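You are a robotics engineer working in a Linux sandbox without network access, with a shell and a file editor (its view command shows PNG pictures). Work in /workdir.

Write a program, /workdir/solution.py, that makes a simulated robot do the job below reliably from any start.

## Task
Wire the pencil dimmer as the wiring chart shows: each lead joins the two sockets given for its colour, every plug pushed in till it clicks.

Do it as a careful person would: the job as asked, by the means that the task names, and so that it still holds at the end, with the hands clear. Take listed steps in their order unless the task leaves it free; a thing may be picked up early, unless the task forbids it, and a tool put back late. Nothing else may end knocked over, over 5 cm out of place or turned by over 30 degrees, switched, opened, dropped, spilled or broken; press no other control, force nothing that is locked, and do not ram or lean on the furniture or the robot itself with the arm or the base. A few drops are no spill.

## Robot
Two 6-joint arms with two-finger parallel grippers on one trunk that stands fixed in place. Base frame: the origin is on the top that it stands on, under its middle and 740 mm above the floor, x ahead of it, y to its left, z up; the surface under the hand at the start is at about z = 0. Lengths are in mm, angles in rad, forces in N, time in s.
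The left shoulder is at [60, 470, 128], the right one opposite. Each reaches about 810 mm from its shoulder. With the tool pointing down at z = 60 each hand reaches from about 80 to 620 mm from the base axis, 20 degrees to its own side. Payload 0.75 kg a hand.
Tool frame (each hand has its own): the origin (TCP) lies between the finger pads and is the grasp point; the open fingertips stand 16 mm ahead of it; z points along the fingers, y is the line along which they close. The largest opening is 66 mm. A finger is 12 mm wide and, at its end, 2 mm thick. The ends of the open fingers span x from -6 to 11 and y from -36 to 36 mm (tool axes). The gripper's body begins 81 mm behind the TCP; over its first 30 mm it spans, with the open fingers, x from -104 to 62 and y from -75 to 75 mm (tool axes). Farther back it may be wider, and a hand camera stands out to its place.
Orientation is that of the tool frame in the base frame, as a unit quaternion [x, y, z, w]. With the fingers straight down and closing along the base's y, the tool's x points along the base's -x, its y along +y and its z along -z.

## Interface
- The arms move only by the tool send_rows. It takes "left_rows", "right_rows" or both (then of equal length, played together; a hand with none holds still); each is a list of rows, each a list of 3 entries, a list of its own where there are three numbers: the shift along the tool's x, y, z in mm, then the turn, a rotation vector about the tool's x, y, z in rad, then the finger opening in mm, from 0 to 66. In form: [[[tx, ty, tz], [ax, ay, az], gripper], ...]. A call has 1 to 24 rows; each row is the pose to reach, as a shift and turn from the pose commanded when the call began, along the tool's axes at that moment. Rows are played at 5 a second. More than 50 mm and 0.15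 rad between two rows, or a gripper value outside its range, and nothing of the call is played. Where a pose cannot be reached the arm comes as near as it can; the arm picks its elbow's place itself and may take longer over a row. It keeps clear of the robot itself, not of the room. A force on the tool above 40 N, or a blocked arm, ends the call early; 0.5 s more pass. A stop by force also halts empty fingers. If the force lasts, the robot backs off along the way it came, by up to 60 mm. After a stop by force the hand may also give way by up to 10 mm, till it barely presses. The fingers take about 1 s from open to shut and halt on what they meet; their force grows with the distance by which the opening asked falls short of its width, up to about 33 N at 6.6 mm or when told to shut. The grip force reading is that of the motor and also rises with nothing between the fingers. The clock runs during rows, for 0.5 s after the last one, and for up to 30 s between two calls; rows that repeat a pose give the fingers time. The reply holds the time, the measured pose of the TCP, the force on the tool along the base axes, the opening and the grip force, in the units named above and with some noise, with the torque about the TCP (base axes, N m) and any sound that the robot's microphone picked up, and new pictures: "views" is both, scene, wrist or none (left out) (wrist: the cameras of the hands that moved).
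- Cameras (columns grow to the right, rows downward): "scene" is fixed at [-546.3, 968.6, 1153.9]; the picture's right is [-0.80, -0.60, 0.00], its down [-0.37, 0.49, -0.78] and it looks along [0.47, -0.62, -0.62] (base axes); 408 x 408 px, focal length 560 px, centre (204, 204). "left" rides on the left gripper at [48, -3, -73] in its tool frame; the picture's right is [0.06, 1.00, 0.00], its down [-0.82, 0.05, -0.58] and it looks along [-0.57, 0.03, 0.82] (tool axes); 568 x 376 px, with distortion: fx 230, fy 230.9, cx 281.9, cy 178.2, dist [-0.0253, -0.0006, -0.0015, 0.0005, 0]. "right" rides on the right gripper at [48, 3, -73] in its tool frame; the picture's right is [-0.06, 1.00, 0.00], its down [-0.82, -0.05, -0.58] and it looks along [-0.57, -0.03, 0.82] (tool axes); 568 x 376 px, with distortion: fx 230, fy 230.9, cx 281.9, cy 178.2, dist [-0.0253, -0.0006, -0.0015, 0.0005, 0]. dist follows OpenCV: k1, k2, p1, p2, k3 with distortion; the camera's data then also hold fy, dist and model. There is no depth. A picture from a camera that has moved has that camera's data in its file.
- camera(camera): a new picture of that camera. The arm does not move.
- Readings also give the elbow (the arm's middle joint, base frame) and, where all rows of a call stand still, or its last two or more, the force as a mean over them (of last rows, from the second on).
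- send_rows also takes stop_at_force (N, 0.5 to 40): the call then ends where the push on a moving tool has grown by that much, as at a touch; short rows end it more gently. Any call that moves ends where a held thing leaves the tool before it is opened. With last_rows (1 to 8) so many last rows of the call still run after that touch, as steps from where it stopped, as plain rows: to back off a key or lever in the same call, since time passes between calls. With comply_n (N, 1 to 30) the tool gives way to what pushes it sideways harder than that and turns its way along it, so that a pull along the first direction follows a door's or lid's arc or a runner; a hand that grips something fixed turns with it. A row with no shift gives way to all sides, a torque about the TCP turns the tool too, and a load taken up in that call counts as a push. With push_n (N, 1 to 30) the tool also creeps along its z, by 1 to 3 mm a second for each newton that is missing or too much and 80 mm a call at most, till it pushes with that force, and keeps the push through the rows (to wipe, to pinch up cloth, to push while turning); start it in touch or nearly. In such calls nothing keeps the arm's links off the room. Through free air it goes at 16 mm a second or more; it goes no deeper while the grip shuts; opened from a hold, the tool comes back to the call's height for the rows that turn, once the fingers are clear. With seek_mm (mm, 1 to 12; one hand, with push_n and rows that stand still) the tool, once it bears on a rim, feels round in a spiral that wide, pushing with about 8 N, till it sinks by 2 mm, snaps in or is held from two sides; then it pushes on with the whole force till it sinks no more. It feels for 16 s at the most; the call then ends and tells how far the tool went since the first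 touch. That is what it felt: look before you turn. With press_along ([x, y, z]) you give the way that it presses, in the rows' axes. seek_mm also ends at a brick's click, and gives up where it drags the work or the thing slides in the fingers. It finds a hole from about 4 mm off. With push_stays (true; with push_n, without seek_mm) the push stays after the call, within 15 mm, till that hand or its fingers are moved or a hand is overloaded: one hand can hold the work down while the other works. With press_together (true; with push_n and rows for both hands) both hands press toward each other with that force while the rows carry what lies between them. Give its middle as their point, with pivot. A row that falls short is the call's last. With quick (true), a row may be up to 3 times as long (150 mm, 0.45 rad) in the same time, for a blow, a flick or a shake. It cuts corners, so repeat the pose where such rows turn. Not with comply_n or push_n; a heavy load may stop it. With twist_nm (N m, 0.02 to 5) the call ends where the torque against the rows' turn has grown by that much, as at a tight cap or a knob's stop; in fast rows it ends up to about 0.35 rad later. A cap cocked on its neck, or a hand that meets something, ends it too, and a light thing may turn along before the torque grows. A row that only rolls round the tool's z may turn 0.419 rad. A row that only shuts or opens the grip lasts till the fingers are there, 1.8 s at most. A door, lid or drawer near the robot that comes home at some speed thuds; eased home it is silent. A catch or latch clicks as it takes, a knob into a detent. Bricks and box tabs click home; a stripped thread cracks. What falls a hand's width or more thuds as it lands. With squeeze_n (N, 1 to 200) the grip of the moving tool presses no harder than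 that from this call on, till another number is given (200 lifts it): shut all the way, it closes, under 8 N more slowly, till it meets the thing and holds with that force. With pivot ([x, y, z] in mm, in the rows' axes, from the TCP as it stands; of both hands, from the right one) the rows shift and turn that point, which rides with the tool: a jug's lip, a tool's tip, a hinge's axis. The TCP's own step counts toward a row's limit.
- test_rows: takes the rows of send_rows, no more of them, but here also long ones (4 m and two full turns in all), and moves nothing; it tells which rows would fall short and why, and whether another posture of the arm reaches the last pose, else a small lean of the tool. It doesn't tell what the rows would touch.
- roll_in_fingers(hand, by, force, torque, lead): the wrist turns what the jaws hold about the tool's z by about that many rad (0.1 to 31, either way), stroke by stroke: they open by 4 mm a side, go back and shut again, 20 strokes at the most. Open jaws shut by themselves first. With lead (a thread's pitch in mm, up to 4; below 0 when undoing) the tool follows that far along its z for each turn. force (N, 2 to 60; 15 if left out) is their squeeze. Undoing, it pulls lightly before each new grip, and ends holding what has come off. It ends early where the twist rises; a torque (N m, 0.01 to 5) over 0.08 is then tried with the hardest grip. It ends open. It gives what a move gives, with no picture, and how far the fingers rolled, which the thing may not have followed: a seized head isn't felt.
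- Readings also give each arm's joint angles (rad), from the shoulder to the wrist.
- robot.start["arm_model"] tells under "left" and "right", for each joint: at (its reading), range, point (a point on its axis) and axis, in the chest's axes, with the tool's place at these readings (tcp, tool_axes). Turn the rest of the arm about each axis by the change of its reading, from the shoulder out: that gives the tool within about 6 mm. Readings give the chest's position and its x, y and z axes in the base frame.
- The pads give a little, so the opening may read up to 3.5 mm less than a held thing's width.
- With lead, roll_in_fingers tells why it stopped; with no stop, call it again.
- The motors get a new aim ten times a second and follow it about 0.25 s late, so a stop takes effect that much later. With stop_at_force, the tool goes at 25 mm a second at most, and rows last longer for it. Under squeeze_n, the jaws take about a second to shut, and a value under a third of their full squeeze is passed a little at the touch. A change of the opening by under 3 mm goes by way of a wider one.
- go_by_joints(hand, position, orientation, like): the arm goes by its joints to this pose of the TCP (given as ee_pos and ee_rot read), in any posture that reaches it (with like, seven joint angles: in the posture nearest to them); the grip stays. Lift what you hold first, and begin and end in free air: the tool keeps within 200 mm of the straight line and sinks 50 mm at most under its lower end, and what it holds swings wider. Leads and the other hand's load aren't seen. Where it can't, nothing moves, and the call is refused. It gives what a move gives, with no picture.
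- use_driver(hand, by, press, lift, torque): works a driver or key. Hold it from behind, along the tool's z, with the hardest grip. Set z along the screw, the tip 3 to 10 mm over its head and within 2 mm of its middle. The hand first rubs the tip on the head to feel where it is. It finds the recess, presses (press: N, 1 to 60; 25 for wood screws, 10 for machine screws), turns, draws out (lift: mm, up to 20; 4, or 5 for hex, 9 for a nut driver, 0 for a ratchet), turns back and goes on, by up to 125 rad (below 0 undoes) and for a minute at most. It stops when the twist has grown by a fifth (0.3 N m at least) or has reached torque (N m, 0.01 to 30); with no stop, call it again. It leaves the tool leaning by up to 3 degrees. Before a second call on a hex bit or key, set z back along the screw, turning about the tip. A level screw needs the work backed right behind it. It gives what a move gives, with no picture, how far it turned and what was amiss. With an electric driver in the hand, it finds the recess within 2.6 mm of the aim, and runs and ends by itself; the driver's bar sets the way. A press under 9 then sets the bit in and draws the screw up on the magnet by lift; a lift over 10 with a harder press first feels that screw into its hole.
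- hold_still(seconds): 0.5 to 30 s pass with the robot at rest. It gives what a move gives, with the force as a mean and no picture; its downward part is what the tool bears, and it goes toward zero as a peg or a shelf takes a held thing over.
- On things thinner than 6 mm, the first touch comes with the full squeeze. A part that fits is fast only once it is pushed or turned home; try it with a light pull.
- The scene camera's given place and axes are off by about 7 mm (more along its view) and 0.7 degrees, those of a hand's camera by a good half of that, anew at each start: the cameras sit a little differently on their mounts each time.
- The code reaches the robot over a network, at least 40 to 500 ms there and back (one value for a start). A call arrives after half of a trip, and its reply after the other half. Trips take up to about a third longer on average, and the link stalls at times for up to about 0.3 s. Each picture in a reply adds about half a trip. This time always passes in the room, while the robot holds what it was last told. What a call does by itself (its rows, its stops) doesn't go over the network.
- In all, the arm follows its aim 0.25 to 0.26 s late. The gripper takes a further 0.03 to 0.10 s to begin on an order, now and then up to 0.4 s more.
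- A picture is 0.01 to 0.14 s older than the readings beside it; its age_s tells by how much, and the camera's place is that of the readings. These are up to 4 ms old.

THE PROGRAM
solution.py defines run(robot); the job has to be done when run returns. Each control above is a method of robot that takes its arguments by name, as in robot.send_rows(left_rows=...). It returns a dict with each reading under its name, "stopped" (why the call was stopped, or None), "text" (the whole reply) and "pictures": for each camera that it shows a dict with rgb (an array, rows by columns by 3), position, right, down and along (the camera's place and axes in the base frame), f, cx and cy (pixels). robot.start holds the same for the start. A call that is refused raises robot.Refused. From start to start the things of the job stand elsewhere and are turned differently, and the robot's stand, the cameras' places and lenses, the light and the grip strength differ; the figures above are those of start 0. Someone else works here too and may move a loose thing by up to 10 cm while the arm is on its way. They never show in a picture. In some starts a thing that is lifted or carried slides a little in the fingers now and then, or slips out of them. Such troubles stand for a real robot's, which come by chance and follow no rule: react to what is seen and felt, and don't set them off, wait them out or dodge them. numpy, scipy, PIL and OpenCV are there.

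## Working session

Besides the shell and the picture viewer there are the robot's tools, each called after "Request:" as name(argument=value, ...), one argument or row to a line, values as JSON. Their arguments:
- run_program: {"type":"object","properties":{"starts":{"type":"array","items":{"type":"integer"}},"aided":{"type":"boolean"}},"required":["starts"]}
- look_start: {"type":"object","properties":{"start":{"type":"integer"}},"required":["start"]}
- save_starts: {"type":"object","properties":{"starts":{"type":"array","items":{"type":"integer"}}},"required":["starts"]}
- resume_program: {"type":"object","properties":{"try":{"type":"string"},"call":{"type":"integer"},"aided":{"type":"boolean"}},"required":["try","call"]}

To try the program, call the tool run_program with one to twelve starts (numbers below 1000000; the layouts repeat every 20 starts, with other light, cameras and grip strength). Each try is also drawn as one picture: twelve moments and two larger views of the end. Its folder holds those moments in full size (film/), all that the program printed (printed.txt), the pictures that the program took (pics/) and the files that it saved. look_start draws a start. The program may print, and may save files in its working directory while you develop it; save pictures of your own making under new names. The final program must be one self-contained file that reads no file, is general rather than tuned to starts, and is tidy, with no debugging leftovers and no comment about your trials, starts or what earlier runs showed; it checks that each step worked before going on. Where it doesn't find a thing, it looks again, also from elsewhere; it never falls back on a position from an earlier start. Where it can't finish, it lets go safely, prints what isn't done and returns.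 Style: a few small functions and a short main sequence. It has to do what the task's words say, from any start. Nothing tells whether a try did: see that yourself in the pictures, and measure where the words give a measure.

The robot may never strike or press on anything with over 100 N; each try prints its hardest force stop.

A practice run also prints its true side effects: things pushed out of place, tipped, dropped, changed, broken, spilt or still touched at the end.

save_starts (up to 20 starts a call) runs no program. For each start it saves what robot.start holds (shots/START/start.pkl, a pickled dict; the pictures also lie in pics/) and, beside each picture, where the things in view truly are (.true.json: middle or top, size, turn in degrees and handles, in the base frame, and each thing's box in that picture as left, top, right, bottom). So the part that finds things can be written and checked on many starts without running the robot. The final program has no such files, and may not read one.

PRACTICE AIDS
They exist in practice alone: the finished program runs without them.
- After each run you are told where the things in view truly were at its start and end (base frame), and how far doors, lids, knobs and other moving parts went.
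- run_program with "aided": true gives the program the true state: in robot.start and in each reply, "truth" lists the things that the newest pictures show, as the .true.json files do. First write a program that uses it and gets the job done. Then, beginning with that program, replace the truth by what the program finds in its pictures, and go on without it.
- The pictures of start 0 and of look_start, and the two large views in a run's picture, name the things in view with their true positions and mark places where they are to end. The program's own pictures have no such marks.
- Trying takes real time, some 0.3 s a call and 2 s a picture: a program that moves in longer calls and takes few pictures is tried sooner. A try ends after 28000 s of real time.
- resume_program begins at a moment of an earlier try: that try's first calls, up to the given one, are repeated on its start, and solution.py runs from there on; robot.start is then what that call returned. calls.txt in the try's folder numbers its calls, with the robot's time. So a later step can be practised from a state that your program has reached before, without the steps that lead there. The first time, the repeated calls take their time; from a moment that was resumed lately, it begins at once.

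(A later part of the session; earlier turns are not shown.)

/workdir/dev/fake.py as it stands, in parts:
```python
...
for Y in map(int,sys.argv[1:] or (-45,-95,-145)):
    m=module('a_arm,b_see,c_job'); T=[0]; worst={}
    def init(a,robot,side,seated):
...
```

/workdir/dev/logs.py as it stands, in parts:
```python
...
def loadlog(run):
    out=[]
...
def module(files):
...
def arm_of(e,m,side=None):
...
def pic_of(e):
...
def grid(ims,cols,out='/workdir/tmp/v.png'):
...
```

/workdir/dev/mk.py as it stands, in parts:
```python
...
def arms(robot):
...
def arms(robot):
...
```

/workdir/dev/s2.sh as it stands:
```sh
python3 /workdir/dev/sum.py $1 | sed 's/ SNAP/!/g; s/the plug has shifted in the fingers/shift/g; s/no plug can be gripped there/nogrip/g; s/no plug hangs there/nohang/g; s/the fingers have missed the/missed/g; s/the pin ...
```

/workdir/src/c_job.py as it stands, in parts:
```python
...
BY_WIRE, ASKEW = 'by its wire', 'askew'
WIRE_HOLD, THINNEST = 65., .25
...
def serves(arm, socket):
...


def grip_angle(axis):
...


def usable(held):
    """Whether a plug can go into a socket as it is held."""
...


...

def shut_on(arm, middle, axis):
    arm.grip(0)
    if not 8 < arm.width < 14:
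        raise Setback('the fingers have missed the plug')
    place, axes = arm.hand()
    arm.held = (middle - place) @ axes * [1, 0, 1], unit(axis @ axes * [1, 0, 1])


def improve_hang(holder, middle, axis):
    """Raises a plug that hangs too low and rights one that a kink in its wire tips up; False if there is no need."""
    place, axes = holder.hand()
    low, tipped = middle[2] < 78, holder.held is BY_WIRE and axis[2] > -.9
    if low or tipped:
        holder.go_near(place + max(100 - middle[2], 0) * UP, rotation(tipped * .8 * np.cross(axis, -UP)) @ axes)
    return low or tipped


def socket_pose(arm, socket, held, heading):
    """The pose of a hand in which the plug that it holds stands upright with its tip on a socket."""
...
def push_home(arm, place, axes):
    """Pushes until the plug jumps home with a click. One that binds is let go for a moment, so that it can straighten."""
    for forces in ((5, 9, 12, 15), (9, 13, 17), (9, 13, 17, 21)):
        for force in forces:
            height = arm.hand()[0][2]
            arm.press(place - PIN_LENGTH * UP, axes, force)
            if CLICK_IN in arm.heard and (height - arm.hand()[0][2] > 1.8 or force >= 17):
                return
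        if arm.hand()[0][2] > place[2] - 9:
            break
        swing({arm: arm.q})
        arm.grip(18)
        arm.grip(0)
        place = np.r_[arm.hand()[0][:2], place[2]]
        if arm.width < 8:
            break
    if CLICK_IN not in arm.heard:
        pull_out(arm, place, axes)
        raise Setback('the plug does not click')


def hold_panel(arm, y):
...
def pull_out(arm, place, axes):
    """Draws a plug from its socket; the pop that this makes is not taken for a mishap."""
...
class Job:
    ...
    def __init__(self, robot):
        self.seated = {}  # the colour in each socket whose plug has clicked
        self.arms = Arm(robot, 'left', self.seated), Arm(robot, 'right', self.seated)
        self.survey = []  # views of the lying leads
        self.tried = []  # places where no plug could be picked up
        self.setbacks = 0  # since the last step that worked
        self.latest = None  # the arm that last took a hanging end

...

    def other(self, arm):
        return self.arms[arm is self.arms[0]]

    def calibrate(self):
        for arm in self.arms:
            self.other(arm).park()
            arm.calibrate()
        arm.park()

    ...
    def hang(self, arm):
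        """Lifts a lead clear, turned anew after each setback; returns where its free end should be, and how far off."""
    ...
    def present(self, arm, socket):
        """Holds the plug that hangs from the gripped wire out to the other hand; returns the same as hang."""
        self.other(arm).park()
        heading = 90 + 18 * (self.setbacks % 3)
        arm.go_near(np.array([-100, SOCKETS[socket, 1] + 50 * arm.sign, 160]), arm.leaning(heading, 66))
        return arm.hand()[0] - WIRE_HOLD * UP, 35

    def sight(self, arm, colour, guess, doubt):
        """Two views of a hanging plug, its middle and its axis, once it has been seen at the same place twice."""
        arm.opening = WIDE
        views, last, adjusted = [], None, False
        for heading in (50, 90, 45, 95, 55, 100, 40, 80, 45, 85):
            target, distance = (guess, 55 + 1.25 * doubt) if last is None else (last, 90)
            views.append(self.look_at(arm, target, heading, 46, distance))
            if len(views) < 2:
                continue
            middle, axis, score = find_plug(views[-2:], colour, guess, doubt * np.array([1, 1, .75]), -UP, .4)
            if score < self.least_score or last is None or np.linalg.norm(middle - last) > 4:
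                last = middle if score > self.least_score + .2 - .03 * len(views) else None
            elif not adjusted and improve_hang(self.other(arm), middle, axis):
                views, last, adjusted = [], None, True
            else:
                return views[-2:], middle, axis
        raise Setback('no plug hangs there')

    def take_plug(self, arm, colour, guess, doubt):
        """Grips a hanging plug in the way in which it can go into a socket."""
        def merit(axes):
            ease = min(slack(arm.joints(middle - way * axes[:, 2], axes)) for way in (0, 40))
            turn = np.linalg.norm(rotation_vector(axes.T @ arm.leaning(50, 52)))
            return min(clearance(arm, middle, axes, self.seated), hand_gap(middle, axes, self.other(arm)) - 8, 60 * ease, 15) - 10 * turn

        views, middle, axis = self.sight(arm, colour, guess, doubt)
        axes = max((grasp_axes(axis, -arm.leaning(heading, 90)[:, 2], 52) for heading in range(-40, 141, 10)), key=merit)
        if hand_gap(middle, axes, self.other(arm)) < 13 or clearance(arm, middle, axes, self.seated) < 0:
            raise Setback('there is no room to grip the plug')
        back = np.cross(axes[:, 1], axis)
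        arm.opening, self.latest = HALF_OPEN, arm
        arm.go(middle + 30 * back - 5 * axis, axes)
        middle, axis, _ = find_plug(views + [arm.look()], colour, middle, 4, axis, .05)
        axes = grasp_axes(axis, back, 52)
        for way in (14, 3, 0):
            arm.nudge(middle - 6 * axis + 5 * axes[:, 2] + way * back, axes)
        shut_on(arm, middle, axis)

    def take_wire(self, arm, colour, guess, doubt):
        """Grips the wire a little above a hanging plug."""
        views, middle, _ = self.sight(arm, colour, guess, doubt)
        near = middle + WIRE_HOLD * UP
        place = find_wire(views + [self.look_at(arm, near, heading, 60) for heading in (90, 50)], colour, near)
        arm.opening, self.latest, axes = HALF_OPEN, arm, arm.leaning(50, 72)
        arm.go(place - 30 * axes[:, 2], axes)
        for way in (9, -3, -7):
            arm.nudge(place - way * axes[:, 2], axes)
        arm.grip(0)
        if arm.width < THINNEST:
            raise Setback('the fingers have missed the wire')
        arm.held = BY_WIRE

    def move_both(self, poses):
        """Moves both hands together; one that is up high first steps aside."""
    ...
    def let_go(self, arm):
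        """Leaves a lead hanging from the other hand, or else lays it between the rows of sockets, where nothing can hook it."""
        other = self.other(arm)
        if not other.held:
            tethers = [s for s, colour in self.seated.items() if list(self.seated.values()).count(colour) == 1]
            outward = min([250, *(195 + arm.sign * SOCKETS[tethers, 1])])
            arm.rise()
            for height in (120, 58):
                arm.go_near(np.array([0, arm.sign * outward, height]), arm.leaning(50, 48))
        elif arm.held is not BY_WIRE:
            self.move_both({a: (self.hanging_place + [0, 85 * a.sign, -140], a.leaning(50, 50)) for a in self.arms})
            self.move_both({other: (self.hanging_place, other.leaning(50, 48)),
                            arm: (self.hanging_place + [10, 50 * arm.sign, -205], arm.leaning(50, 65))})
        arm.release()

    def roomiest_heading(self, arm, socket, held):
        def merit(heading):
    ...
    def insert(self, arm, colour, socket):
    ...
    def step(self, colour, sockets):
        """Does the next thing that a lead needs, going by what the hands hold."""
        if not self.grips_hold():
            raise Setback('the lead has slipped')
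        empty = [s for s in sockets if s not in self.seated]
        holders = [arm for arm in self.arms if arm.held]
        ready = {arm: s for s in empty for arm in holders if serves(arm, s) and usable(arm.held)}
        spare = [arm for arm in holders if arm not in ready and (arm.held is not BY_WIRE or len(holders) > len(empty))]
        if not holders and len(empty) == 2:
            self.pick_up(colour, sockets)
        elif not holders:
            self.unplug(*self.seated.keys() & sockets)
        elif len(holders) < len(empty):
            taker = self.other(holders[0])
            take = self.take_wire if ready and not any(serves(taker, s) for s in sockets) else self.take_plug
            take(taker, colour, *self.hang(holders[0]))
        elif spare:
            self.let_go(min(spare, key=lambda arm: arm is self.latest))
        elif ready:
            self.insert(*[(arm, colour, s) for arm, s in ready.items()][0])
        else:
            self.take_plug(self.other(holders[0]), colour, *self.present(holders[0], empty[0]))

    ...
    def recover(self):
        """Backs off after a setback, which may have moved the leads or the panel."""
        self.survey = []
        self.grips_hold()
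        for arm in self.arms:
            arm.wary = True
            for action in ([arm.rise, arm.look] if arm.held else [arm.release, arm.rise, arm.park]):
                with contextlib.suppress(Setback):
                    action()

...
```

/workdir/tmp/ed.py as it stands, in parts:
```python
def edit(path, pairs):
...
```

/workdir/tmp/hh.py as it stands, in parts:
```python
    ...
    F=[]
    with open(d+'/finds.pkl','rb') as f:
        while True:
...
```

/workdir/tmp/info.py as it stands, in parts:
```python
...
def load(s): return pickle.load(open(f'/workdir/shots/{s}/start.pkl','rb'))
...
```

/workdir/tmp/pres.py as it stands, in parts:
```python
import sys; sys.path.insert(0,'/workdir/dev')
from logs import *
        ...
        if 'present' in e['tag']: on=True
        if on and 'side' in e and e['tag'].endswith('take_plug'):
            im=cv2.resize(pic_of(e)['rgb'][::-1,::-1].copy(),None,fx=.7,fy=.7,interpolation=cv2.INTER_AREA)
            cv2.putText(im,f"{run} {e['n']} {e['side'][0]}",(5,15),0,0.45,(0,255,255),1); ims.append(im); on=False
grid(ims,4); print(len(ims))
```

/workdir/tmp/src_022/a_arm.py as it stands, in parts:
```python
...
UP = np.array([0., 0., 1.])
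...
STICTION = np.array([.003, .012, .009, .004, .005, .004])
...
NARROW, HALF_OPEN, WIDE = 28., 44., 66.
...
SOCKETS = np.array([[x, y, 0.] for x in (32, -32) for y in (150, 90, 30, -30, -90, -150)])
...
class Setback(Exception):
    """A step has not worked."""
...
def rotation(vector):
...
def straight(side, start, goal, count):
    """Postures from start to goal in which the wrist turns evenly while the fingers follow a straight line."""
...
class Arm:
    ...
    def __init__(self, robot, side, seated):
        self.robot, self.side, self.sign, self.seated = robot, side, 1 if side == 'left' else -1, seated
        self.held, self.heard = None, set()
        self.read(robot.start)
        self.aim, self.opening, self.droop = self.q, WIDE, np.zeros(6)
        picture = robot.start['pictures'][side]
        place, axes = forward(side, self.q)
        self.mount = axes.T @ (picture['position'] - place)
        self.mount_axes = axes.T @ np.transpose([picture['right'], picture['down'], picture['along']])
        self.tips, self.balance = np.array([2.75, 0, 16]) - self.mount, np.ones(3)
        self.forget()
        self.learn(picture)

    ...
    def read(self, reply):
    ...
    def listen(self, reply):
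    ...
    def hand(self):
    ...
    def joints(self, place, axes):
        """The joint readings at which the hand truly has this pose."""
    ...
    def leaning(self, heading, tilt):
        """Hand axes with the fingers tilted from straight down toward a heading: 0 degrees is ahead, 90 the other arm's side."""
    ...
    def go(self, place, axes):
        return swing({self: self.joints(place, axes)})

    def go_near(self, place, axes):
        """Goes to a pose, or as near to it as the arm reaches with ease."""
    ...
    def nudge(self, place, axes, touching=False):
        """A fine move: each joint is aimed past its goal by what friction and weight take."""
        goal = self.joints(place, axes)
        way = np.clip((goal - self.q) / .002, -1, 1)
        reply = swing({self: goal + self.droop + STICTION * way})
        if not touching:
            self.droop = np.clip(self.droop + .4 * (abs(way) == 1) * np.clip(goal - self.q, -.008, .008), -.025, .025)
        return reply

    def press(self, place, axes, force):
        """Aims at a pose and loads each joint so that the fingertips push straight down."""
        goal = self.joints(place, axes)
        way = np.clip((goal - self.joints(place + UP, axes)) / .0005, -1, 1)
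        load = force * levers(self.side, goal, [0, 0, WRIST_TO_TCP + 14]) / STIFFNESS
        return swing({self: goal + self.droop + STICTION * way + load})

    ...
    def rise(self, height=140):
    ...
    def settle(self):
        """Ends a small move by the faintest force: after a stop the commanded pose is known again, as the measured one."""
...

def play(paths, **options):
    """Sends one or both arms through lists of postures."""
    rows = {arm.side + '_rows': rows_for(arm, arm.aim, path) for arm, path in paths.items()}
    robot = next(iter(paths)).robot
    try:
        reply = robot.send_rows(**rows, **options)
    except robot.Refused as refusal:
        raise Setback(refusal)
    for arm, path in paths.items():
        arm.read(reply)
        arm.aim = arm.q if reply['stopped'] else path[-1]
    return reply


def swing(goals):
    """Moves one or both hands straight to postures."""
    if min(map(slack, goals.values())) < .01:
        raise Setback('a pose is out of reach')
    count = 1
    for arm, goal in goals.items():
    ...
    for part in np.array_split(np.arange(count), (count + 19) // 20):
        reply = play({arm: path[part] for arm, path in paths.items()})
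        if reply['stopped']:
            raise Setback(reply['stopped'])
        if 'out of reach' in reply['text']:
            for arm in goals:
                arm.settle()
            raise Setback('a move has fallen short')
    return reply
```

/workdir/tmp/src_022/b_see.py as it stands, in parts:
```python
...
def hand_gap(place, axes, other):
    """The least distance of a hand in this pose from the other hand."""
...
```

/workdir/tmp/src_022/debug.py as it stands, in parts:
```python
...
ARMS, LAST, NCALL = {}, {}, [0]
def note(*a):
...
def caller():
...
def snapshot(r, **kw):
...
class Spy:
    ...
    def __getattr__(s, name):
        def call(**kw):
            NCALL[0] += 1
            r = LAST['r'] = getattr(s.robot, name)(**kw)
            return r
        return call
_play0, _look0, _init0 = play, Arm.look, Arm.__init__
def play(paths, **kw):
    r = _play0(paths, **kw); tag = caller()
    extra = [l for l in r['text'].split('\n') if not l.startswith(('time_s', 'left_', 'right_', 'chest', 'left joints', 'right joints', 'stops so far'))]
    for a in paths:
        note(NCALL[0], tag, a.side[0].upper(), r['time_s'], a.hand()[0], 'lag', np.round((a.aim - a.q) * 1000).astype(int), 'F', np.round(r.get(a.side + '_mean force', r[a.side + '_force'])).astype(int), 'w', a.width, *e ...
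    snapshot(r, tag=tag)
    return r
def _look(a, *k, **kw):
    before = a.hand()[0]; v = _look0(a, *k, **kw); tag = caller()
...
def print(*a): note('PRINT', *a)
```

```bash
cd /workdir && for r in 015 016 017 018; do f=$(ls -d runs/${r}_* | head -1); echo $f; grep -n "def settle" -A7 $f/solution.py; done; grep -h "Refused\|refus" runs/*/notes.txt runs/*/printed.txt | cut -c1-300 | sort | uniq -c | sort -rn | head; grep -n "settle" runs/014_start0/solution.py; bash dev/s2.sh 014
```

```text
runs/015_start0
347:    def settle(self):
348-        """Ends a small move by the faintest force: after a stop the commanded pose is known again, as the measured one."""
349-        self.aim = self.q
350-        play({self: [self.q - [0, way, 0, 0, 0, 0] for way in (.05, .01)]}, stop_at_force=.5)
351-
352-
353-def rows_for(arm, start, path):
354-    place, axes = forward(arm.side, start)
runs/016_start1
363:    def settle(self):
364-        """Ends a small move by the faintest force: after a stop the commanded pose is known again, as the measured one."""
365-        self.aim = self.q
366-        play({self: [self.q - [0, way, 0, 0, 0, 0] for way in (.05, .01)]}, stop_at_force=.5)
367-
368-
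369-def rows_for(arm, start, path):
370-    place, axes = forward(arm.side, start)
runs/017_start20
363:    def settle(self):
364-        """Ends a small move by the faintest force: after a stop the commanded pose is known again, as the measured one."""
365-        self.aim = self.q
366-        play({self: [self.q - [0, way, 0, 0, 0, 0] for way in (.05, .01)]}, stop_at_force=.5)
367-
368-
369-def rows_for(arm, start, path):
370-    place, axes = forward(arm.side, start)
runs/018_start40
364:    def settle(self):
365-        """Ends a small move by the faintest force: after a stop the commanded pose is known again, as the measured one."""
366-        self.aim = self.q
367-        play({self: [self.q - [0, way, 0, 0, 0, 0] for way in (.05, .01)]}, stop_at_force=.5)
368-
369-
370-def rows_for(arm, start, path):
371-    place, axes = forward(arm.side, start)
317:    def settle(self):
014_start0 chart ok 
  black: |118 *no black plug can be gripped there* |128 *no black plug can be gripped there* |164 *no black plug can be gripped there* |200 *no black plug can be gripped there* |236 *no black plug can be gripped there* |272 *no black plug can be gripped there* 
  PRINT EXC       ^^^^^^^^^^^^^^^^^^^^^^^^^^^^^^ 
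014_start13 chart none chart ok 
  green: |195 |208 |226 *noclick* |264 |282 e0p2! |300 e0p3! 
  yellow: |319 *missed plug* |363 *missed plug* |407 *missed plug* |451 *missed plug* |495 *missed plug* 
  PRINT EXC       ^^^^^^^^^^^^^^^^^^^^^^^^^^^^^^ 
014_start2 chart none chart ok 
  black: |121 *no black plug can be gripped there* |131 *no black plug can be gripped there* |167 *no black plug can be gripped there* |203 *no black plug can be gripped there* |239 *no black plug can be gripped there* |275 *missed plug* 
  PRINT EXC       ^^^^^^^^^^^^^^^^^^^^^^^^^^^^^^ 
014_start5 chart ok 
  orange: |26 |65 |83 *nohole* |144 |147 |151 |166 e0p2! |183 e0p2! 
  black: |201 *no black plug can be gripped there* |237 *no black plug can be gripped there* |273 *no black plug can be gripped there* |309 *no black plug can be gripped there* |345 *no black plug can be gripped there* 
  PRINT EXC       ^^^^^^^^^^^^^^^^^^^^^^^^^^^^^^ 
014_start6 chart none chart ok 
  orange: |29 |68 |86 e0p2! |103 *FORCE* |110 |113 |115 |129 POP |146 THUD STOPPED IN ROW 12 (LEFT H THUD STOPPED IN ROW 12 (LEFT H *FORCE* |151 |169 e0p4! |188 e0p1! 
  black: |205 *no black plug can be gripped there* |241 *no black plug can be gripped there* |277 *no black plug can be gripped there* |313 *no black plug can be gripped there* 
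  PRINT EXC       ^^^^^^^^^^^^^^^^^^^^^^^^^^^^^^ 
014_start7 chart none chart ok 
  black: |128 *no black plug can be gripped there* |138 *no black plug can be gripped there* |174 |213 |231 |236 *no black plug hangs there* |255 *no black plug hangs there* |274 |291 |295 |299 |314 e0p1! |330 e0p2! 
  green: |348 |387 |405 *nohole* |467 |470 |474 |489 e0p2! |507 e0p1! 
  yellow: |524 *missed plug* 
  PRINT EXC       ^^^^^^^^^^^^^^^^^^^^^^^^^^^^^^ 
```

```bash
cd /workdir && cat > tmp/pres2.py <<'E'
import sys; sys.path.insert(0,'/workdir/dev')
from logs import *
ims=[]
for run in sys.argv[1:]:
    L=loadlog(run); on=0
    for e in L:
        if 'present' in e['tag']: on=2
        if on and 'side' in e and 'sight' in e['tag']:
            im=pic_of(e)['rgb'][::-1,::-1][90:376,130:440].copy()
            cv2.putText(im,f"{run} {e['n']} {e['side'][0]}",(5,15),0,0.45,(0,255,255),1); ims.append(im); on-=1
grid(ims,6); print(len(ims))
E
python3 tmp/pres2.py 019:100 019:101 022:40 022:52
```

```text
20
```

View /workdir/tmp/v.png

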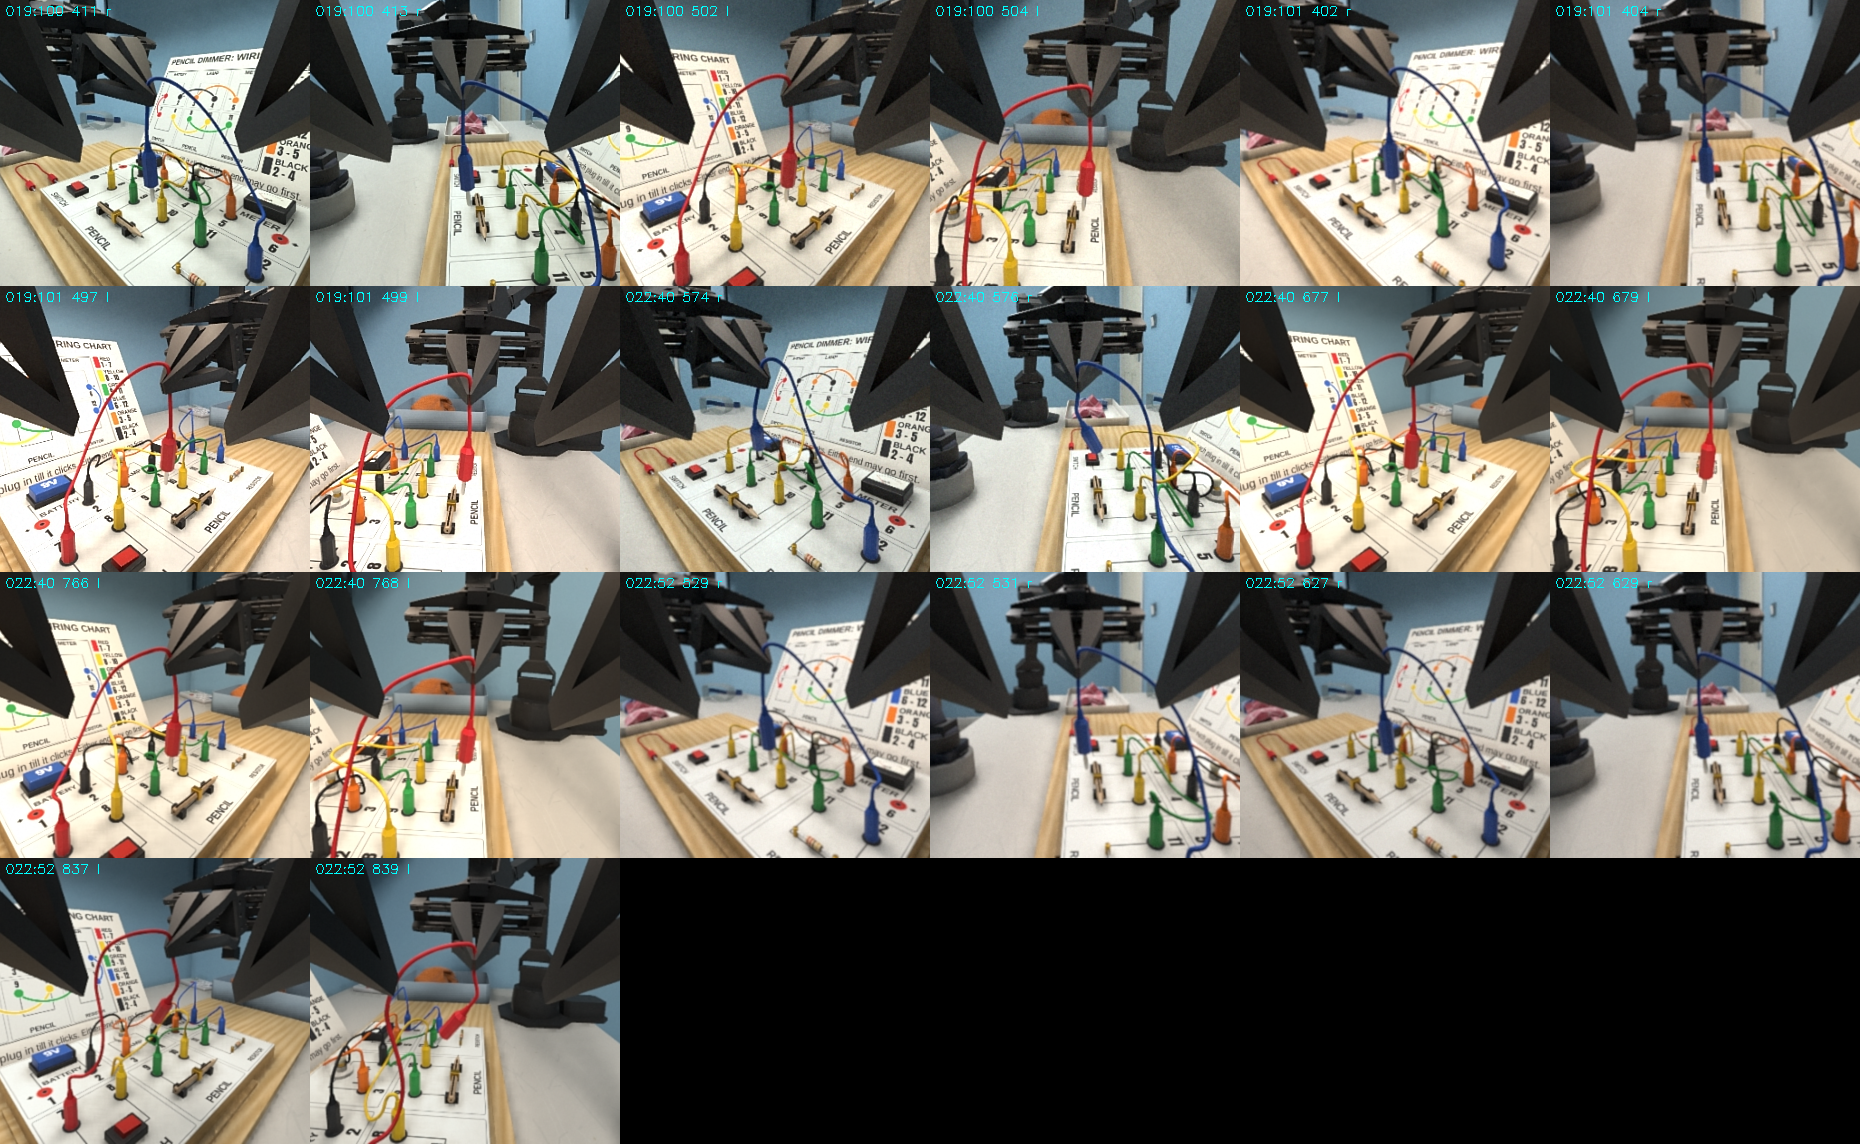

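```bash
cd /workdir && cat > tmp/tk.py <<'E'
import sys; sys.path.insert(0,'/workdir/dev')
from logs import *
m=module('a_arm,b_see,c_job')
np.set_printoptions(precision=1,suppress=True,linewidth=200)
rows=[]
for d in sorted(glob.glob('/workdir/runs/019_*')+glob.glob('/workdir/runs/022_*')):
    run=d.split('/')[-1].replace('_start',':'); L=loadlog(run)
    F=[]
    with open(d+'/finds.pkl','rb') as f:
        while True:
            try: F.append(pickle.load(f))
            except EOFError: break
    byn={e['n']:e for e in L}
    for f in F:
        if f['tag'].endswith('take_plug'):
            n=f['views'][-1]; side=byn[n]['side']; e=byn.get(n+3); g=byn.get(n+4)
            if not e or 'nudge' not in e['tag']: continue
            a=arm_of(e,m,side); o=arm_of(e,m,'left' if side=='right' else 'right')
            p,R=a.hand(); mid,ax,_=f['out']; goal=mid-6*ax+5*R[:,2]
            rows.append((run,n,np.linalg.norm(p-goal),(p-goal)@R,m.hand_gap(p,R,o),arm_of(g,m,side).width,isinstance(o.held,str) and 'wire' in o.held, ax[2]))
    del L,byn
E=np.array([r[2] for r in rows]); print(len(E),np.percentile(E,[50,90,95,99]))
for r in sorted(rows,key=lambda r:-r[2])[:14]: print(r)
print('gaps',np.sort([r[4] for r in rows if r[6]]))
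print('missed',[(r[0],r[1],round(r[2],1)) for r in rows if not 8<r[5]<14])
print('axis',np.sort([r[7] for r in rows if r[6] and r[0].startswith('019')]).round(3).tolist())
E
python3 tmp/tk.py
```

```text
133 [1.2 2.3 2.7 3.9]
('022:51', 1239, np.float64(9.940574189444105), array([-4.7,  7.7, -4.2]), np.float64(103.52942823992677), 11.5, False, np.float64(-0.7022470215715095))
('019:102', 330, np.float64(3.9759639311056207), array([-1.9,  0.8, -3.4]), np.float64(73.48931475696031), 10.9, False, np.float64(-0.9994300405593147))
('019:113', 379, np.float64(3.824720903972347), array([-3.4,  0.4, -1.7]), np.float64(73.12260347426268), 10.9, False, np.float64(-0.9993560868012011))
('022:45', 966, np.float64(3.356216672061883), array([-1.4, -2. ,  2.3]), np.float64(19.34418984242849), 2.4, True, np.float64(-0.7400634297311168))
('022:45', 940, np.float64(3.3056106509792307), array([-0.1,  2.7, -1.9]), np.float64(24.198437552807444), 0.0, True, np.float64(-0.8773944956589365))
('019:106', 235, np.float64(2.871637033548351), array([-2.5,  0.2, -1.5]), np.float64(77.84025236723024), 11.6, False, np.float64(-0.9996843712061759))
('022:106', 524, np.float64(2.694710140569515), array([-2.1,  1.6, -0.5]), np.float64(93.34650556832307), 11.2, False, np.float64(-0.9985227702927941))
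('019:119', 172, np.float64(2.6945675673161897), array([-1.9,  0.4, -1.9]), np.float64(80.99789294402918), 11.0, False, np.float64(-0.9989640818194256))
('022:106', 394, np.float64(2.524428660362988), array([-0.1,  0.3, -2.5]), np.float64(77.65150905282434), 11.2, False, np.float64(-0.9997105712042933))
('019:107', 219, np.float64(2.4909896856424365), array([-1.9, -1.3,  0.9]), np.float64(81.44016628439132), 11.5, False, np.float64(-0.9991339303285173))
('022:106', 293, np.float64(2.4021673932184484), array([-1.8, -1. ,  1.3]), np.float64(126.80763313771526), 11.6, False, np.float64(-0.8350570811919501))
('022:52', 397, np.float64(2.2974378043845123), array([-1.5,  1.2,  1.3]), np.float64(20.877937246939904), 11.4, False, np.float64(-0.7613426589225597))
('019:100', 417, np.float64(2.2910929804997444), array([-1.6, -1.6, -0.4]), np.float64(22.46286694116985), 10.8, True, np.float64(-0.9978121235174493))
('019:117', 152, np.float64(2.2608701351802356), array([-2.,  1.,  0.]), np.float64(80.08047223364132), 11.6, False, np.float64(-0.9996759909221011))
gaps [ 17.2  17.7  18.2  18.6  19.3  19.4  20.   20.4  20.5  20.5  21.3  21.4  21.5  22.4  22.5  22.6  22.7  22.7  22.9  22.9  23.1  23.1  23.3  23.5  23.5  24.   24.   24.1  24.2  24.2  24.5  24.6  24.7
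  24.7  24.8  24.8  25.2  25.3  25.4  25.6  25.8  26.2  27.   27.2  27.3  39.4 111.1]
missed [('022:45', 862, np.float64(1.0)), ('022:45', 888, np.float64(0.6)), ('022:45', 914, np.float64(1.4)), ('022:45', 940, np.float64(3.3)), ('022:45', 966, np.float64(3.4))]
axis [-0.999, -0.998, -0.998, -0.997, -0.997, -0.997, -0.997, -0.997, -0.997, -0.997, -0.997, -0.997, -0.996, -0.996, -0.996, -0.996, -0.996, -0.996, -0.995, -0.995, -0.994, -0.994]
```

```bash
cd /workdir && cat > tmp/hg.py <<'E'
import sys; sys.path.insert(0,'/workdir/dev')
from logs import *
m=module('a_arm,b_see,c_job')
np.set_printoptions(precision=2,suppress=True,linewidth=200)
rows=[]
for d in sorted(glob.glob('/workdir/runs/019_*')+glob.glob('/workdir/runs/022_*')):
    run=d.split('/')[-1].replace('_start',':'); L=loadlog(run)
    F=[]
    with open(d+'/finds.pkl','rb') as f:
        while True:
            try: F.append(pickle.load(f))
            except EOFError: break
    byn={e['n']:e for e in L}
    for f,g in zip(F,F[1:]):
        if f['tag'].endswith('sight') and not g['tag'].endswith('sight') and f['out'][2]>.6:
            n=f['views'][-1]; e=byn[n]; side=e['side']
            o=arm_of(e,m,'left' if side=='right' else 'right')
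            if o.hand()[0][2]<280: continue
            mid,ax,_=f['out']; s=np.array([1,-o.sign,1])
            rows.append((run,n,(mid-o.hand()[0])*s,ax*s,m.grip_angle(o.held[1]) if isinstance(o.held,tuple) else None,f['tag']))
    del L,byn
for pre in('019','022'):
    R=[r for r in rows if r[0].startswith(pre)]
    print(pre,len(R)); print(np.percentile([r[2] for r in R],[0,10,50,90,100],axis=0)); print(np.sort([r[3][2] for r in R])[-22:])
for r in rows:
    if r[3][2]>-.97 or r[4] is None or not 30<r[4]<61: print(*r)
E
python3 tmp/hg.py; grep -l "left the tool" runs/0*/notes.txt; cat tmp/ed.py
```

```text
019 72
[[ -18.99   -8.43 -259.25]
 [  24.45   -3.15 -234.43]
 [  28.18    6.43 -232.75]
 [  31.5    12.99 -229.43]
 [  37.11   38.77 -223.34]]
[-1.   -1.   -1.   -1.   -1.   -1.   -1.   -1.   -1.   -1.   -1.   -1.   -1.   -1.   -1.   -1.   -1.   -1.   -1.   -0.98 -0.89 -0.77]
022 63
[[ -26.12  -11.59 -245.2 ]
 [ -14.87   -5.16 -234.64]
 [  24.35   12.33 -230.04]
 [  30.84   28.12 -213.36]
 [  33.4    51.77 -197.88]]
[-0.91 -0.89 -0.88 -0.86 -0.85 -0.84 -0.84 -0.82 -0.81 -0.8  -0.79 -0.78 -0.78 -0.78 -0.77 -0.77 -0.72 -0.72 -0.71 -0.71 -0.7  -0.7 ]
019:105 313 [  37.11   38.77 -243.74] [-0.06 -0.   -1.  ] 89.44701455873124 step.take_plug.sight
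019:105 332 [   6.32   27.24 -223.34] [-0.41 -0.17 -0.89] 52.55156175417507 step.take_plug.sight
019:118 714 [ -14.52   18.05 -238.  ] [-0.19 -0.6  -0.77] 49.70230213886205 step.take_plug.sight
022:106 291 [  -6.21   22.47 -218.97] [ 0.54 -0.09 -0.84] 49.74505396032752 step.take_plug.sight
022:106 522 [  -3.58   34.4  -236.36] [ 0.06 -0.02 -1.  ] 89.88641350057803 step.take_plug.sight
022:106 549 [  -4.18   24.32 -212.45] [ 0.08 -0.7  -0.71] 52.27103652983288 step.take_wire.sight
022:106 783 [ -26.12   -5.92 -234.74] [ 0.6   0.07 -0.8 ] 50.26415529309783 step.take_wire.sight
022:106 1018 [ -22.19   12.51 -231.08] [ 0.37 -0.37 -0.85] 49.96699415611832 step.take_wire.sight
022:106 1296 [  19.69   17.16 -227.72] [-0.25 -0.12 -0.96] 50.223108489546675 step.take_wire.sight
022:106 1627 [   2.47   24.89 -223.64] [-0.56 -0.05 -0.82] 49.8592873466918 step.take_wire.sight
022:106 1744 [ -11.01   25.02 -236.53] [-0.11 -0.36 -0.93] 49.80248853896598 step.take_wire.sight
022:118 146 [  17.66   20.87 -222.39] [ 0.12 -0.46 -0.88] 49.70560695347562 step.take_plug.sight
022:118 551 [   8.16   28.22 -225.47] [-0.23 -0.15 -0.96] 49.862926054612416 step.take_wire.sight
022:118 761 [  18.39    1.01 -197.88] [-0.27 -0.44 -0.86] None step.take_plug.sight
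022:40 220 [ -12.5    26.59 -211.48] [-0.67 -0.25 -0.7 ] 49.906275835202294 step.take_plug.sight
022:40 521 [  26.66   51.77 -241.05] [-0.7  -0.08 -0.71] 109.8515937934849 step.take_plug.sight
022:40 540 [ -19.01   18.54 -228.64] [ 0.26 -0.13 -0.96] 52.256653546394034 step.take_wire.sight
022:45 308 [  33.4    37.98 -245.2 ] [-0.05 -0.   -1.  ] 89.73090030767779 step.take_plug.sight
022:45 327 [  10.28   21.59 -225.44] [-0.38 -0.15 -0.91] 51.94865725213194 step.take_plug.sight
022:45 431 [   9.75   18.66 -209.75] [-0.39 -0.51 -0.77] 49.606438849734324 step.take_plug.sight
022:45 622 [   9.49   28.31 -225.98] [-0.21 -0.16 -0.96] 49.854095008076264 step.take_wire.sight
022:45 808 [  24.35   -8.54 -213.21] [ 0.35  0.52 -0.78] 47.76135916754611 step.take_wire.sight
022:51 396 [  -9.87   20.92 -215.02] [-0.56 -0.41 -0.72] 50.10569994740727 step.take_plug.sight
022:51 586 [  11.47   23.23 -228.6 ] [-0.21 -0.15 -0.96] 49.89973831842658 step.take_wire.sight
022:51 775 [   2.49   21.61 -217.89] [ 0.2  -0.6  -0.77] 48.10661420772643 step.take_wire.sight
022:51 991 [ -15.47  -11.59 -213.96] [ 0.02  0.59 -0.81] 49.94261931701855 step.take_wire.sight
022:51 1167 [ -20.81   -0.45 -211.97] [-0.03  0.61 -0.79] 47.9694836745056 step.take_wire.sight
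022:51 1237 [  27.53   32.47 -224.36] [-0.68 -0.19 -0.7 ] 89.4253963691264 step.take_plug.sight
022:51 1256 [ -20.85    7.05 -228.03] [ 0.39 -0.12 -0.91] 51.463488209296635 step.take_plug.sight
022:51 1275 [  15.24   18.41 -212.73] [-0.17 -0.6  -0.78] 52.028857530694566 step.take_wire.sight
022:51 1371 [   2.89   22.65 -233.32] [ 0.29 -0.46 -0.84] 50.095332035455876 step.take_wire.sight
022:52 395 [  21.88   22.12 -220.58] [-0.06  0.63 -0.78] 49.574589740181175 step.take_plug.sight
022:52 585 [  10.58   27.72 -227.08] [-0.23 -0.15 -0.96] 50.19564364206081 step.take_wire.sight
022:52 774 [  23.58   38.78 -226.07] [-0.18 -0.67 -0.72] 90.3355059185013 step.take_plug.sight
022:52 797 [  -6.12   15.46 -226.21] [ 0.33 -0.33 -0.89] 51.762483699408335 step.take_wire.sight
runs/014_start6/notes.txt
runs/022_start106/notes.txt
def edit(path, pairs):
    s=open(path).read()
    for a,b in pairs:
        assert s.count(a)==1,(path,s.count(a),a)
        s=s.replace(a,b)
    open(path,'w').write(s)
```

```bash
cd /workdir && cat > tmp/e23.py <<'E'
import sys,re; sys.path.insert(0,'/workdir/tmp')
from ed import edit
edit('/workdir/src/a_arm.py',[
('''        self.held, self.heard = None, set()
''','''        self.held, self.heard, self.other = None, set(), None
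'''),
('''        """Ends a small move by the faintest force: after a stop the commanded pose is known again, as the measured one."""
        self.aim = self.q
        play({self: [self.q - [0, way, 0, 0, 0, 0] for way in (.05, .01)]}, stop_at_force=.5)
''','''        """Commands the pose that the arm has, so that the pose from which rows count is known again."""
        now = self.robot.hold_still(seconds=.5)
        self.read(now)
        self.aim = self.q
        position, orientation, angles = (now[self.side + name] for name in ('_ee_pos', '_ee_rot', '_joint angles'))
        with contextlib.suppress(self.robot.Refused):
            self.listen(self.robot.go_by_joints(hand=self.side, position=position, orientation=orientation, like=angles))
'''),
('''def play(paths, **options):''','''def play(paths):'''),
('''robot.send_rows(**rows, **options)''','''robot.send_rows(**rows)'''),
('''        arm.aim = arm.q if reply['stopped'] else path[-1]
    return reply
''','''        arm.aim = path[-1]
    if reply['stopped'] or 'out of reach' in reply['text']:
        arm.settle()
        arm.other.settle()
        raise Setback(reply['stopped'] or 'a move has fallen short')
'''),
('''        reply = play({arm: path[part] for arm, path in paths.items()})
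        if reply['stopped']:
            raise Setback(reply['stopped'])
        if 'out of reach' in reply['text']:
            for arm in goals:
                arm.settle()
            raise Setback('a move has fallen short')
    return reply
''','''        play({arm: path[part] for arm, path in paths.items()})
'''),
('''        return swing({self: self.joints(place, axes)})''','''        swing({self: self.joints(place, axes)})'''),
('''        reply = swing({self: goal + self.droop + STICTION * way})''','''        swing({self: goal + self.droop + STICTION * way})'''),
(''', -.025, .025)
        return reply
''',''', -.025, .025)
'''),
('''        return swing({self: goal + self.droop + STICTION * way + load})''','''        swing({self: goal + self.droop + STICTION * way + load})'''),
])
edit('/workdir/src/c_job.py',[
('''def improve_hang(holder, middle, axis):
    """Raises a plug that hangs too low and rights one that a kink in its wire tips up; False if there is no need."""
    place, axes = holder.hand()
    low, tipped = middle[2] < 78, holder.held is BY_WIRE and axis[2] > -.9
    if low or tipped:
        holder.go_near(place + max(100 - middle[2], 0) * UP, rotation(tipped * .8 * np.cross(axis, -UP)) @ axes)
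    return low or tipped


''',''),
('''        self.survey = []  # views''','''        self.arms[1].other, self.arms[0].other = self.arms
        self.survey = []  # views'''),
('''the arm that last took a hanging end''','''the arm that last took hold of the lead'''),
('''    def other(self, arm):
        return self.arms[arm is self.arms[0]]

''',''),
('''        shut_on(arm, middle, axis)
        self.tried = []
''','''        shut_on(arm, middle, axis)
        self.tried, self.latest = [], arm
'''),
('''        heading = 90 + 18 * (self.setbacks % 3)
        arm.go_near(np.array([-100, SOCKETS[socket, 1] + 50 * arm.sign, 160]), arm.leaning(heading, 66))
''','''        aside = 50 + 35 * (self.setbacks % 3)
        arm.go_near(np.array([-100, SOCKETS[socket, 1] + aside * arm.sign, 160]), arm.leaning(90, 66))
'''),
('''        views, last, adjusted = [], None, False''','''        views, last, raised = [], None, False'''),
('''            elif not adjusted and improve_hang(self.other(arm), middle, axis):
                views, last, adjusted = [], None, True
''','''            elif middle[2] < 78 and not raised:
                arm.other.rise(arm.other.hand()[0][2] + 100 - middle[2])
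                views, last, raised = [], None, True
'''),
('''    def take_plug(self, arm, colour, guess, doubt):''','''    def take_end(self, arm, colour, guess, doubt, by_wire=False):
        """Takes the end that hangs down. A kinked wire is first taken by its plug, to be drawn straight."""
        views, middle, axis = self.sight(arm, colour, guess, doubt)
        if by_wire and (axis[2] < -.95 or arm is self.latest):
            self.take_wire(arm, colour, views, middle + WIRE_HOLD * UP)
        else:
            self.take_plug(arm, colour, views, middle, axis)
        self.latest = arm

    def take_plug(self, arm, colour, views, middle, axis):'''),
('''        views, middle, axis = self.sight(arm, colour, guess, doubt)
        axes = max((grasp''','''        axes = max((grasp'''),
('''        arm.opening, self.latest = HALF_OPEN, arm
''','''        arm.opening = HALF_OPEN
'''),
('''    def take_wire(self, arm, colour, guess, doubt):
        """Grips the wire a little above a hanging plug."""
        views, middle, _ = self.sight(arm, colour, guess, doubt)
        near = middle + WIRE_HOLD * UP
''','''    def take_wire(self, arm, colour, views, near):
        """Grips a hanging wire near a place."""
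'''),
('''        arm.opening, self.latest, axes = HALF_OPEN, arm, arm.leaning(50, 72)''','''        arm.opening, axes = HALF_OPEN, arm.leaning(50, 72)'''),
('''            self.move_both({other: (self.hanging_place, other.leaning(50, 48)),
                            arm: (self.hanging_place + [10, 50 * arm.sign, -205], arm.leaning(50, 65))})
''','''            self.move_both({other: (self.hanging_place, other.leaning(50, 48)),
                            arm: (self.hanging_place + [10, 50 * arm.sign, -205], arm.leaning(50, 65))})
            if usable(arm.held):
                arm.go_near(other.hand()[0] + [0, 15 * arm.sign, -250], arm.leaning(50, grip_angle(arm.held[1])))
'''),
('''Leaves a lead hanging from the other hand, or else lays it between the rows of sockets, where nothing can hook it.''',
 '''Leaves a lead hanging straight from the other hand, or else lays it between the rows of sockets.'''),
('''        pull_out(arm, place, axes)

    def step''','''        pull_out(arm, place, axes)
        self.latest = arm

    def step'''),
('''            taker = self.other(holders[0])
            take = self.take_wire if ready and not any(serves(taker, s) for s in sockets) else self.take_plug
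            take(taker, colour, *self.hang(holders[0]))
''','''            by_wire = ready and all(serves(holders[0], s) for s in sockets)
            self.take_end(holders[0].other, colour, *self.hang(holders[0]), by_wire)
'''),
('''self.take_plug(self.other(holders[0]), colour, *self.present''','''self.take_end(holders[0].other, colour, *self.present'''),
('''[arm.rise, arm.look] if arm.held else [arm.release, arm.rise, arm.park])''','''[arm.rise, arm.settle, arm.look] if arm.held else [arm.release, arm.rise, arm.settle, arm.park])'''),
])
p='/workdir/src/c_job.py'; s=open(p).read().replace('self.other(arm)','arm.other'); open(p,'w').write(s)
edit('/workdir/src/debug.py',[
('''    r = _play0(paths, **kw); tag = caller()
    extra''','''    LAST['rows'] = None
    try: _play0(paths, **kw)
    finally:
        if LAST['rows']: _play(paths, LAST['rows'])
def _play(paths, r):
    tag = caller()
    extra'''),
('''    snapshot(r, tag=tag)
    return r
''','''    snapshot(r, tag=tag)
'''),
('''            r = LAST['r'] = getattr(s.robot, name)(**kw)
''','''            try: r = LAST['r'] = getattr(s.robot, name)(**kw)
            except s.Refused as e: note(NCALL[0], 'REFUSED', name, e); raise
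            if name == 'send_rows': LAST['rows'] = r
'''),
])
E
python3 tmp/e23.py && grep -n "other" src/c_job.py | cut -c1-170; cat dev/fake.py | head -80
```

```text
150:    """One hand lifts a lead by a plug, the other takes the end that hangs down, then the plugs go in one by one."""
155:        self.arms[1].other, self.arms[0].other = self.arms
172:            arm.other.park()
253:        arm.other.rise()
254:        arm.other.park()
263:        """Holds the plug that hangs from the gripped wire out to the other hand; returns the same as hang."""
264:        arm.other.park()
282:                arm.other.rise(arm.other.hand()[0][2] + 100 - middle[2])
302:            return min(clearance(arm, middle, axes, self.seated), hand_gap(middle, axes, arm.other) - 8, 60 * ease, 15) - 10 * turn
305:        if hand_gap(middle, axes, arm.other) < 13 or clearance(arm, middle, axes, self.seated) < 0:
336:        """Leaves a lead hanging straight from the other hand, or else lays it between the rows of sockets."""
337:        other = arm.other
338:        if not other.held:
346:            self.move_both({other: (self.hanging_place, other.leaning(50, 48)),
349:                arm.go_near(other.hand()[0] + [0, 15 * arm.sign, -250], arm.leaning(50, grip_angle(arm.held[1])))
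360:        other, heading = arm.other, self.roomiest_heading(arm, socket, arm.held)
362:        self.move_both({arm: (place + 85 * UP, axes), other: (SOCKETS[socket] + [-10, 130 * other.sign, 150], other.leaning(60, 50))})
376:        arm.other.park()
390:        hold_panel(arm.other, -arm.sign * max(150 - abs(SOCKETS[socket, 1]), 60))
408:            self.take_end(holders[0].other, colour, *self.hang(holders[0]), by_wire)
414:            self.take_end(holders[0].other, colour, *self.present(holders[0], empty[0]))
458:        """After a plug was heard to come loose: forgets those that have left their sockets and presses the others home."""
"""kinematic dry run: no pictures, ideal plugs"""
import sys; sys.path.insert(0,'/workdir/dev')
from logs import *
import traceback
np.set_printoptions(precision=2,suppress=True,linewidth=200)
from scipy.spatial import cKDTree
import functools
@functools.lru_cache
def dense(w):
    P=[]
    for z in np.arange(0,-97,-8):
        t=min(-z/78,1)
        for x in np.linspace(5+17*t,-5-34*t,5):
            for y in (w/2,w/2+2+20*t): P+=[(x,y,z),(x,-y,z)]
    def box(a,b): return np.stack(np.meshgrid(*[np.linspace(p,q,int(abs(q-p)/12)+2) for p,q in zip(a,b)]),-1).reshape(-1,3).tolist()
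    return np.array(P+box((-42,-75,-97),(15,75,-135))+box((30,-21,-84),(60,21,-110))+box((-35,-25,-97),(35,25,-240))+box((-107,-21,-100),(-40,21,-125)))
for Y in map(int,sys.argv[1:] or (-45,-95,-145)):
    m=module('a_arm,b_see,c_job'); T=[0]; worst={}
    def init(a,robot,side,seated):
        a.robot=robot; a.side=side; a.sign=1 if side=='left' else -1; a.model=np.zeros(30); a.model[24:27]=335,Y,36; a.mount=np.array([48,0,-73.]); a.tips=np.array([2.75,0,16])-a.mount
        a.q=a.aim=m.inverse(side,np.array([335,a.sign*110,230.]),a.leaning(0,0)); a.opening=a.width=66; a.droop=np.zeros(6); a.held=None; a.heard=set()
    m.Arm.__init__=init; m.STICTION*=0; m.STIFFNESS*=1e6
    def play(paths,**k):
        f=sys._getframe(1)
        while f.f_code.co_name in('swing','go','go_near','nudge','press','rise','move_both','look_at','release'): f=f.f_back
        tag=f'{f.f_code.co_name}:{f.f_lineno}'
        n=len(next(iter(paths.values()))); T[0]+=.8+.2*n
        for i in range(n):
            for a,p in paths.items(): a.q=a.aim=p[i]; a.width=max(a.opening,11); a.heard={'snap'}
            P=[a.hand()[0]+dense(a.width)@a.hand()[1].T for a in job.arms]
            d=cKDTree(P[0]).query(P[1])[0].min()
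            c=min(m.clearance(a,*a.hand(),job.seated.keys()-{CUR[0]}) for a in paths); s=min(m.slack(a.q) for a in paths)
            if c<3.5: print('   LOW',tag,CUR[0]+1,round(c,1),[round(m.clearance(a,*a.hand(),[])) for a in paths],[a.hand()[0] for a in paths])
            worst[tag]=np.minimum(worst.get(tag,[999]*3),[d,c,s])
        return {'stopped':None,'text':'snap'}
    m.play=play; pr=m.Arm.press; m.Arm.press=lambda a,p,R,f:pr(a,p-m.UP*(f==7)*3,R,f); m.Arm.look=lambda a,*k:types.SimpleNamespace(place=0,axes=0); CUR=[0]
    nom={'red':(-98,1),'green':(0,1),'orange':(98,1),'yellow':(-98,-1),'blue':(0,-1),'black':(98,-1)}
    def find(views,c,mid,reach,axis,sway,shun=(),w=3):
        if len(views)>3: return np.array([nom[c][0]+(21 if len(shun) else -21),241.4*nom[c][1],-18]),np.array([0.,-nom[c][1],0]),1
        return mid,(axis if np.any(axis) else np.array([0.,-nom[c][1],0])),1
    m.find_plug=find; m.find_wire=lambda v,c,n:n
    import os; SB=int(os.environ.get('SB',0)); st=m.Job.step
    def st2(j,*a): j.setbacks=SB; st(j,*a)
    m.Job.step=st2
    sp=m.Job.roomiest_heading
    def sp2(j,a,s,held):
        h=sp(j,a,s,held); p,R=m.socket_pose(a,s,held,h); CUR[0]=s; H[s+1]=(h,round(m.clearance(a,p-16*m.UP,R,j.seated.keys()-{s}))); return h
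    m.Job.roomiest_heading=sp2; H={}
    m.Job.recover=lambda j:(traceback.print_exc(),sys.exit())
    job=m.Job(None)
    m.Arm.calibrate=lambda a:0; job.calibrate()
    W=dict(red=[0,6],yellow=[7,9],green=[8,10],blue=[5,11],orange=[2,4],black=[1,3]); m.read_chart=lambda v:W; job.read_wiring()
    for c in sorted(W,key=lambda c:m.awkwardness(W[c])): job.wire(c,W[c])
    if os.environ.get('UN'):
        for s in range(12):
            c=job.seated[s]; job.unplug(s); job.hang(next(a for a in job.arms if a.held)); job.clear_hands(); job.seated[s]=c
    if os.environ.get('LAY'):
        for s in range(12):
            c=job.seated.pop(s)
            for a in job.arms:
                if m.serves(a,s) or s in(0,5): a.go_near(m.SOCKETS[s]+[0,0,120],a.leaning(30,50)); a.held=m.ASKEW; job.let_go(a); job.clear_hands()
            job.seated[s]=c
    print(Y,'time',T[0],H)
    for k,v in worst.items():
        if v[0]<40 or v[1]<11 or (v[1]<35 and k[:4] in ("take","pres","let_","look","read")) or v[2]<.2: print('  ',k,v)
```

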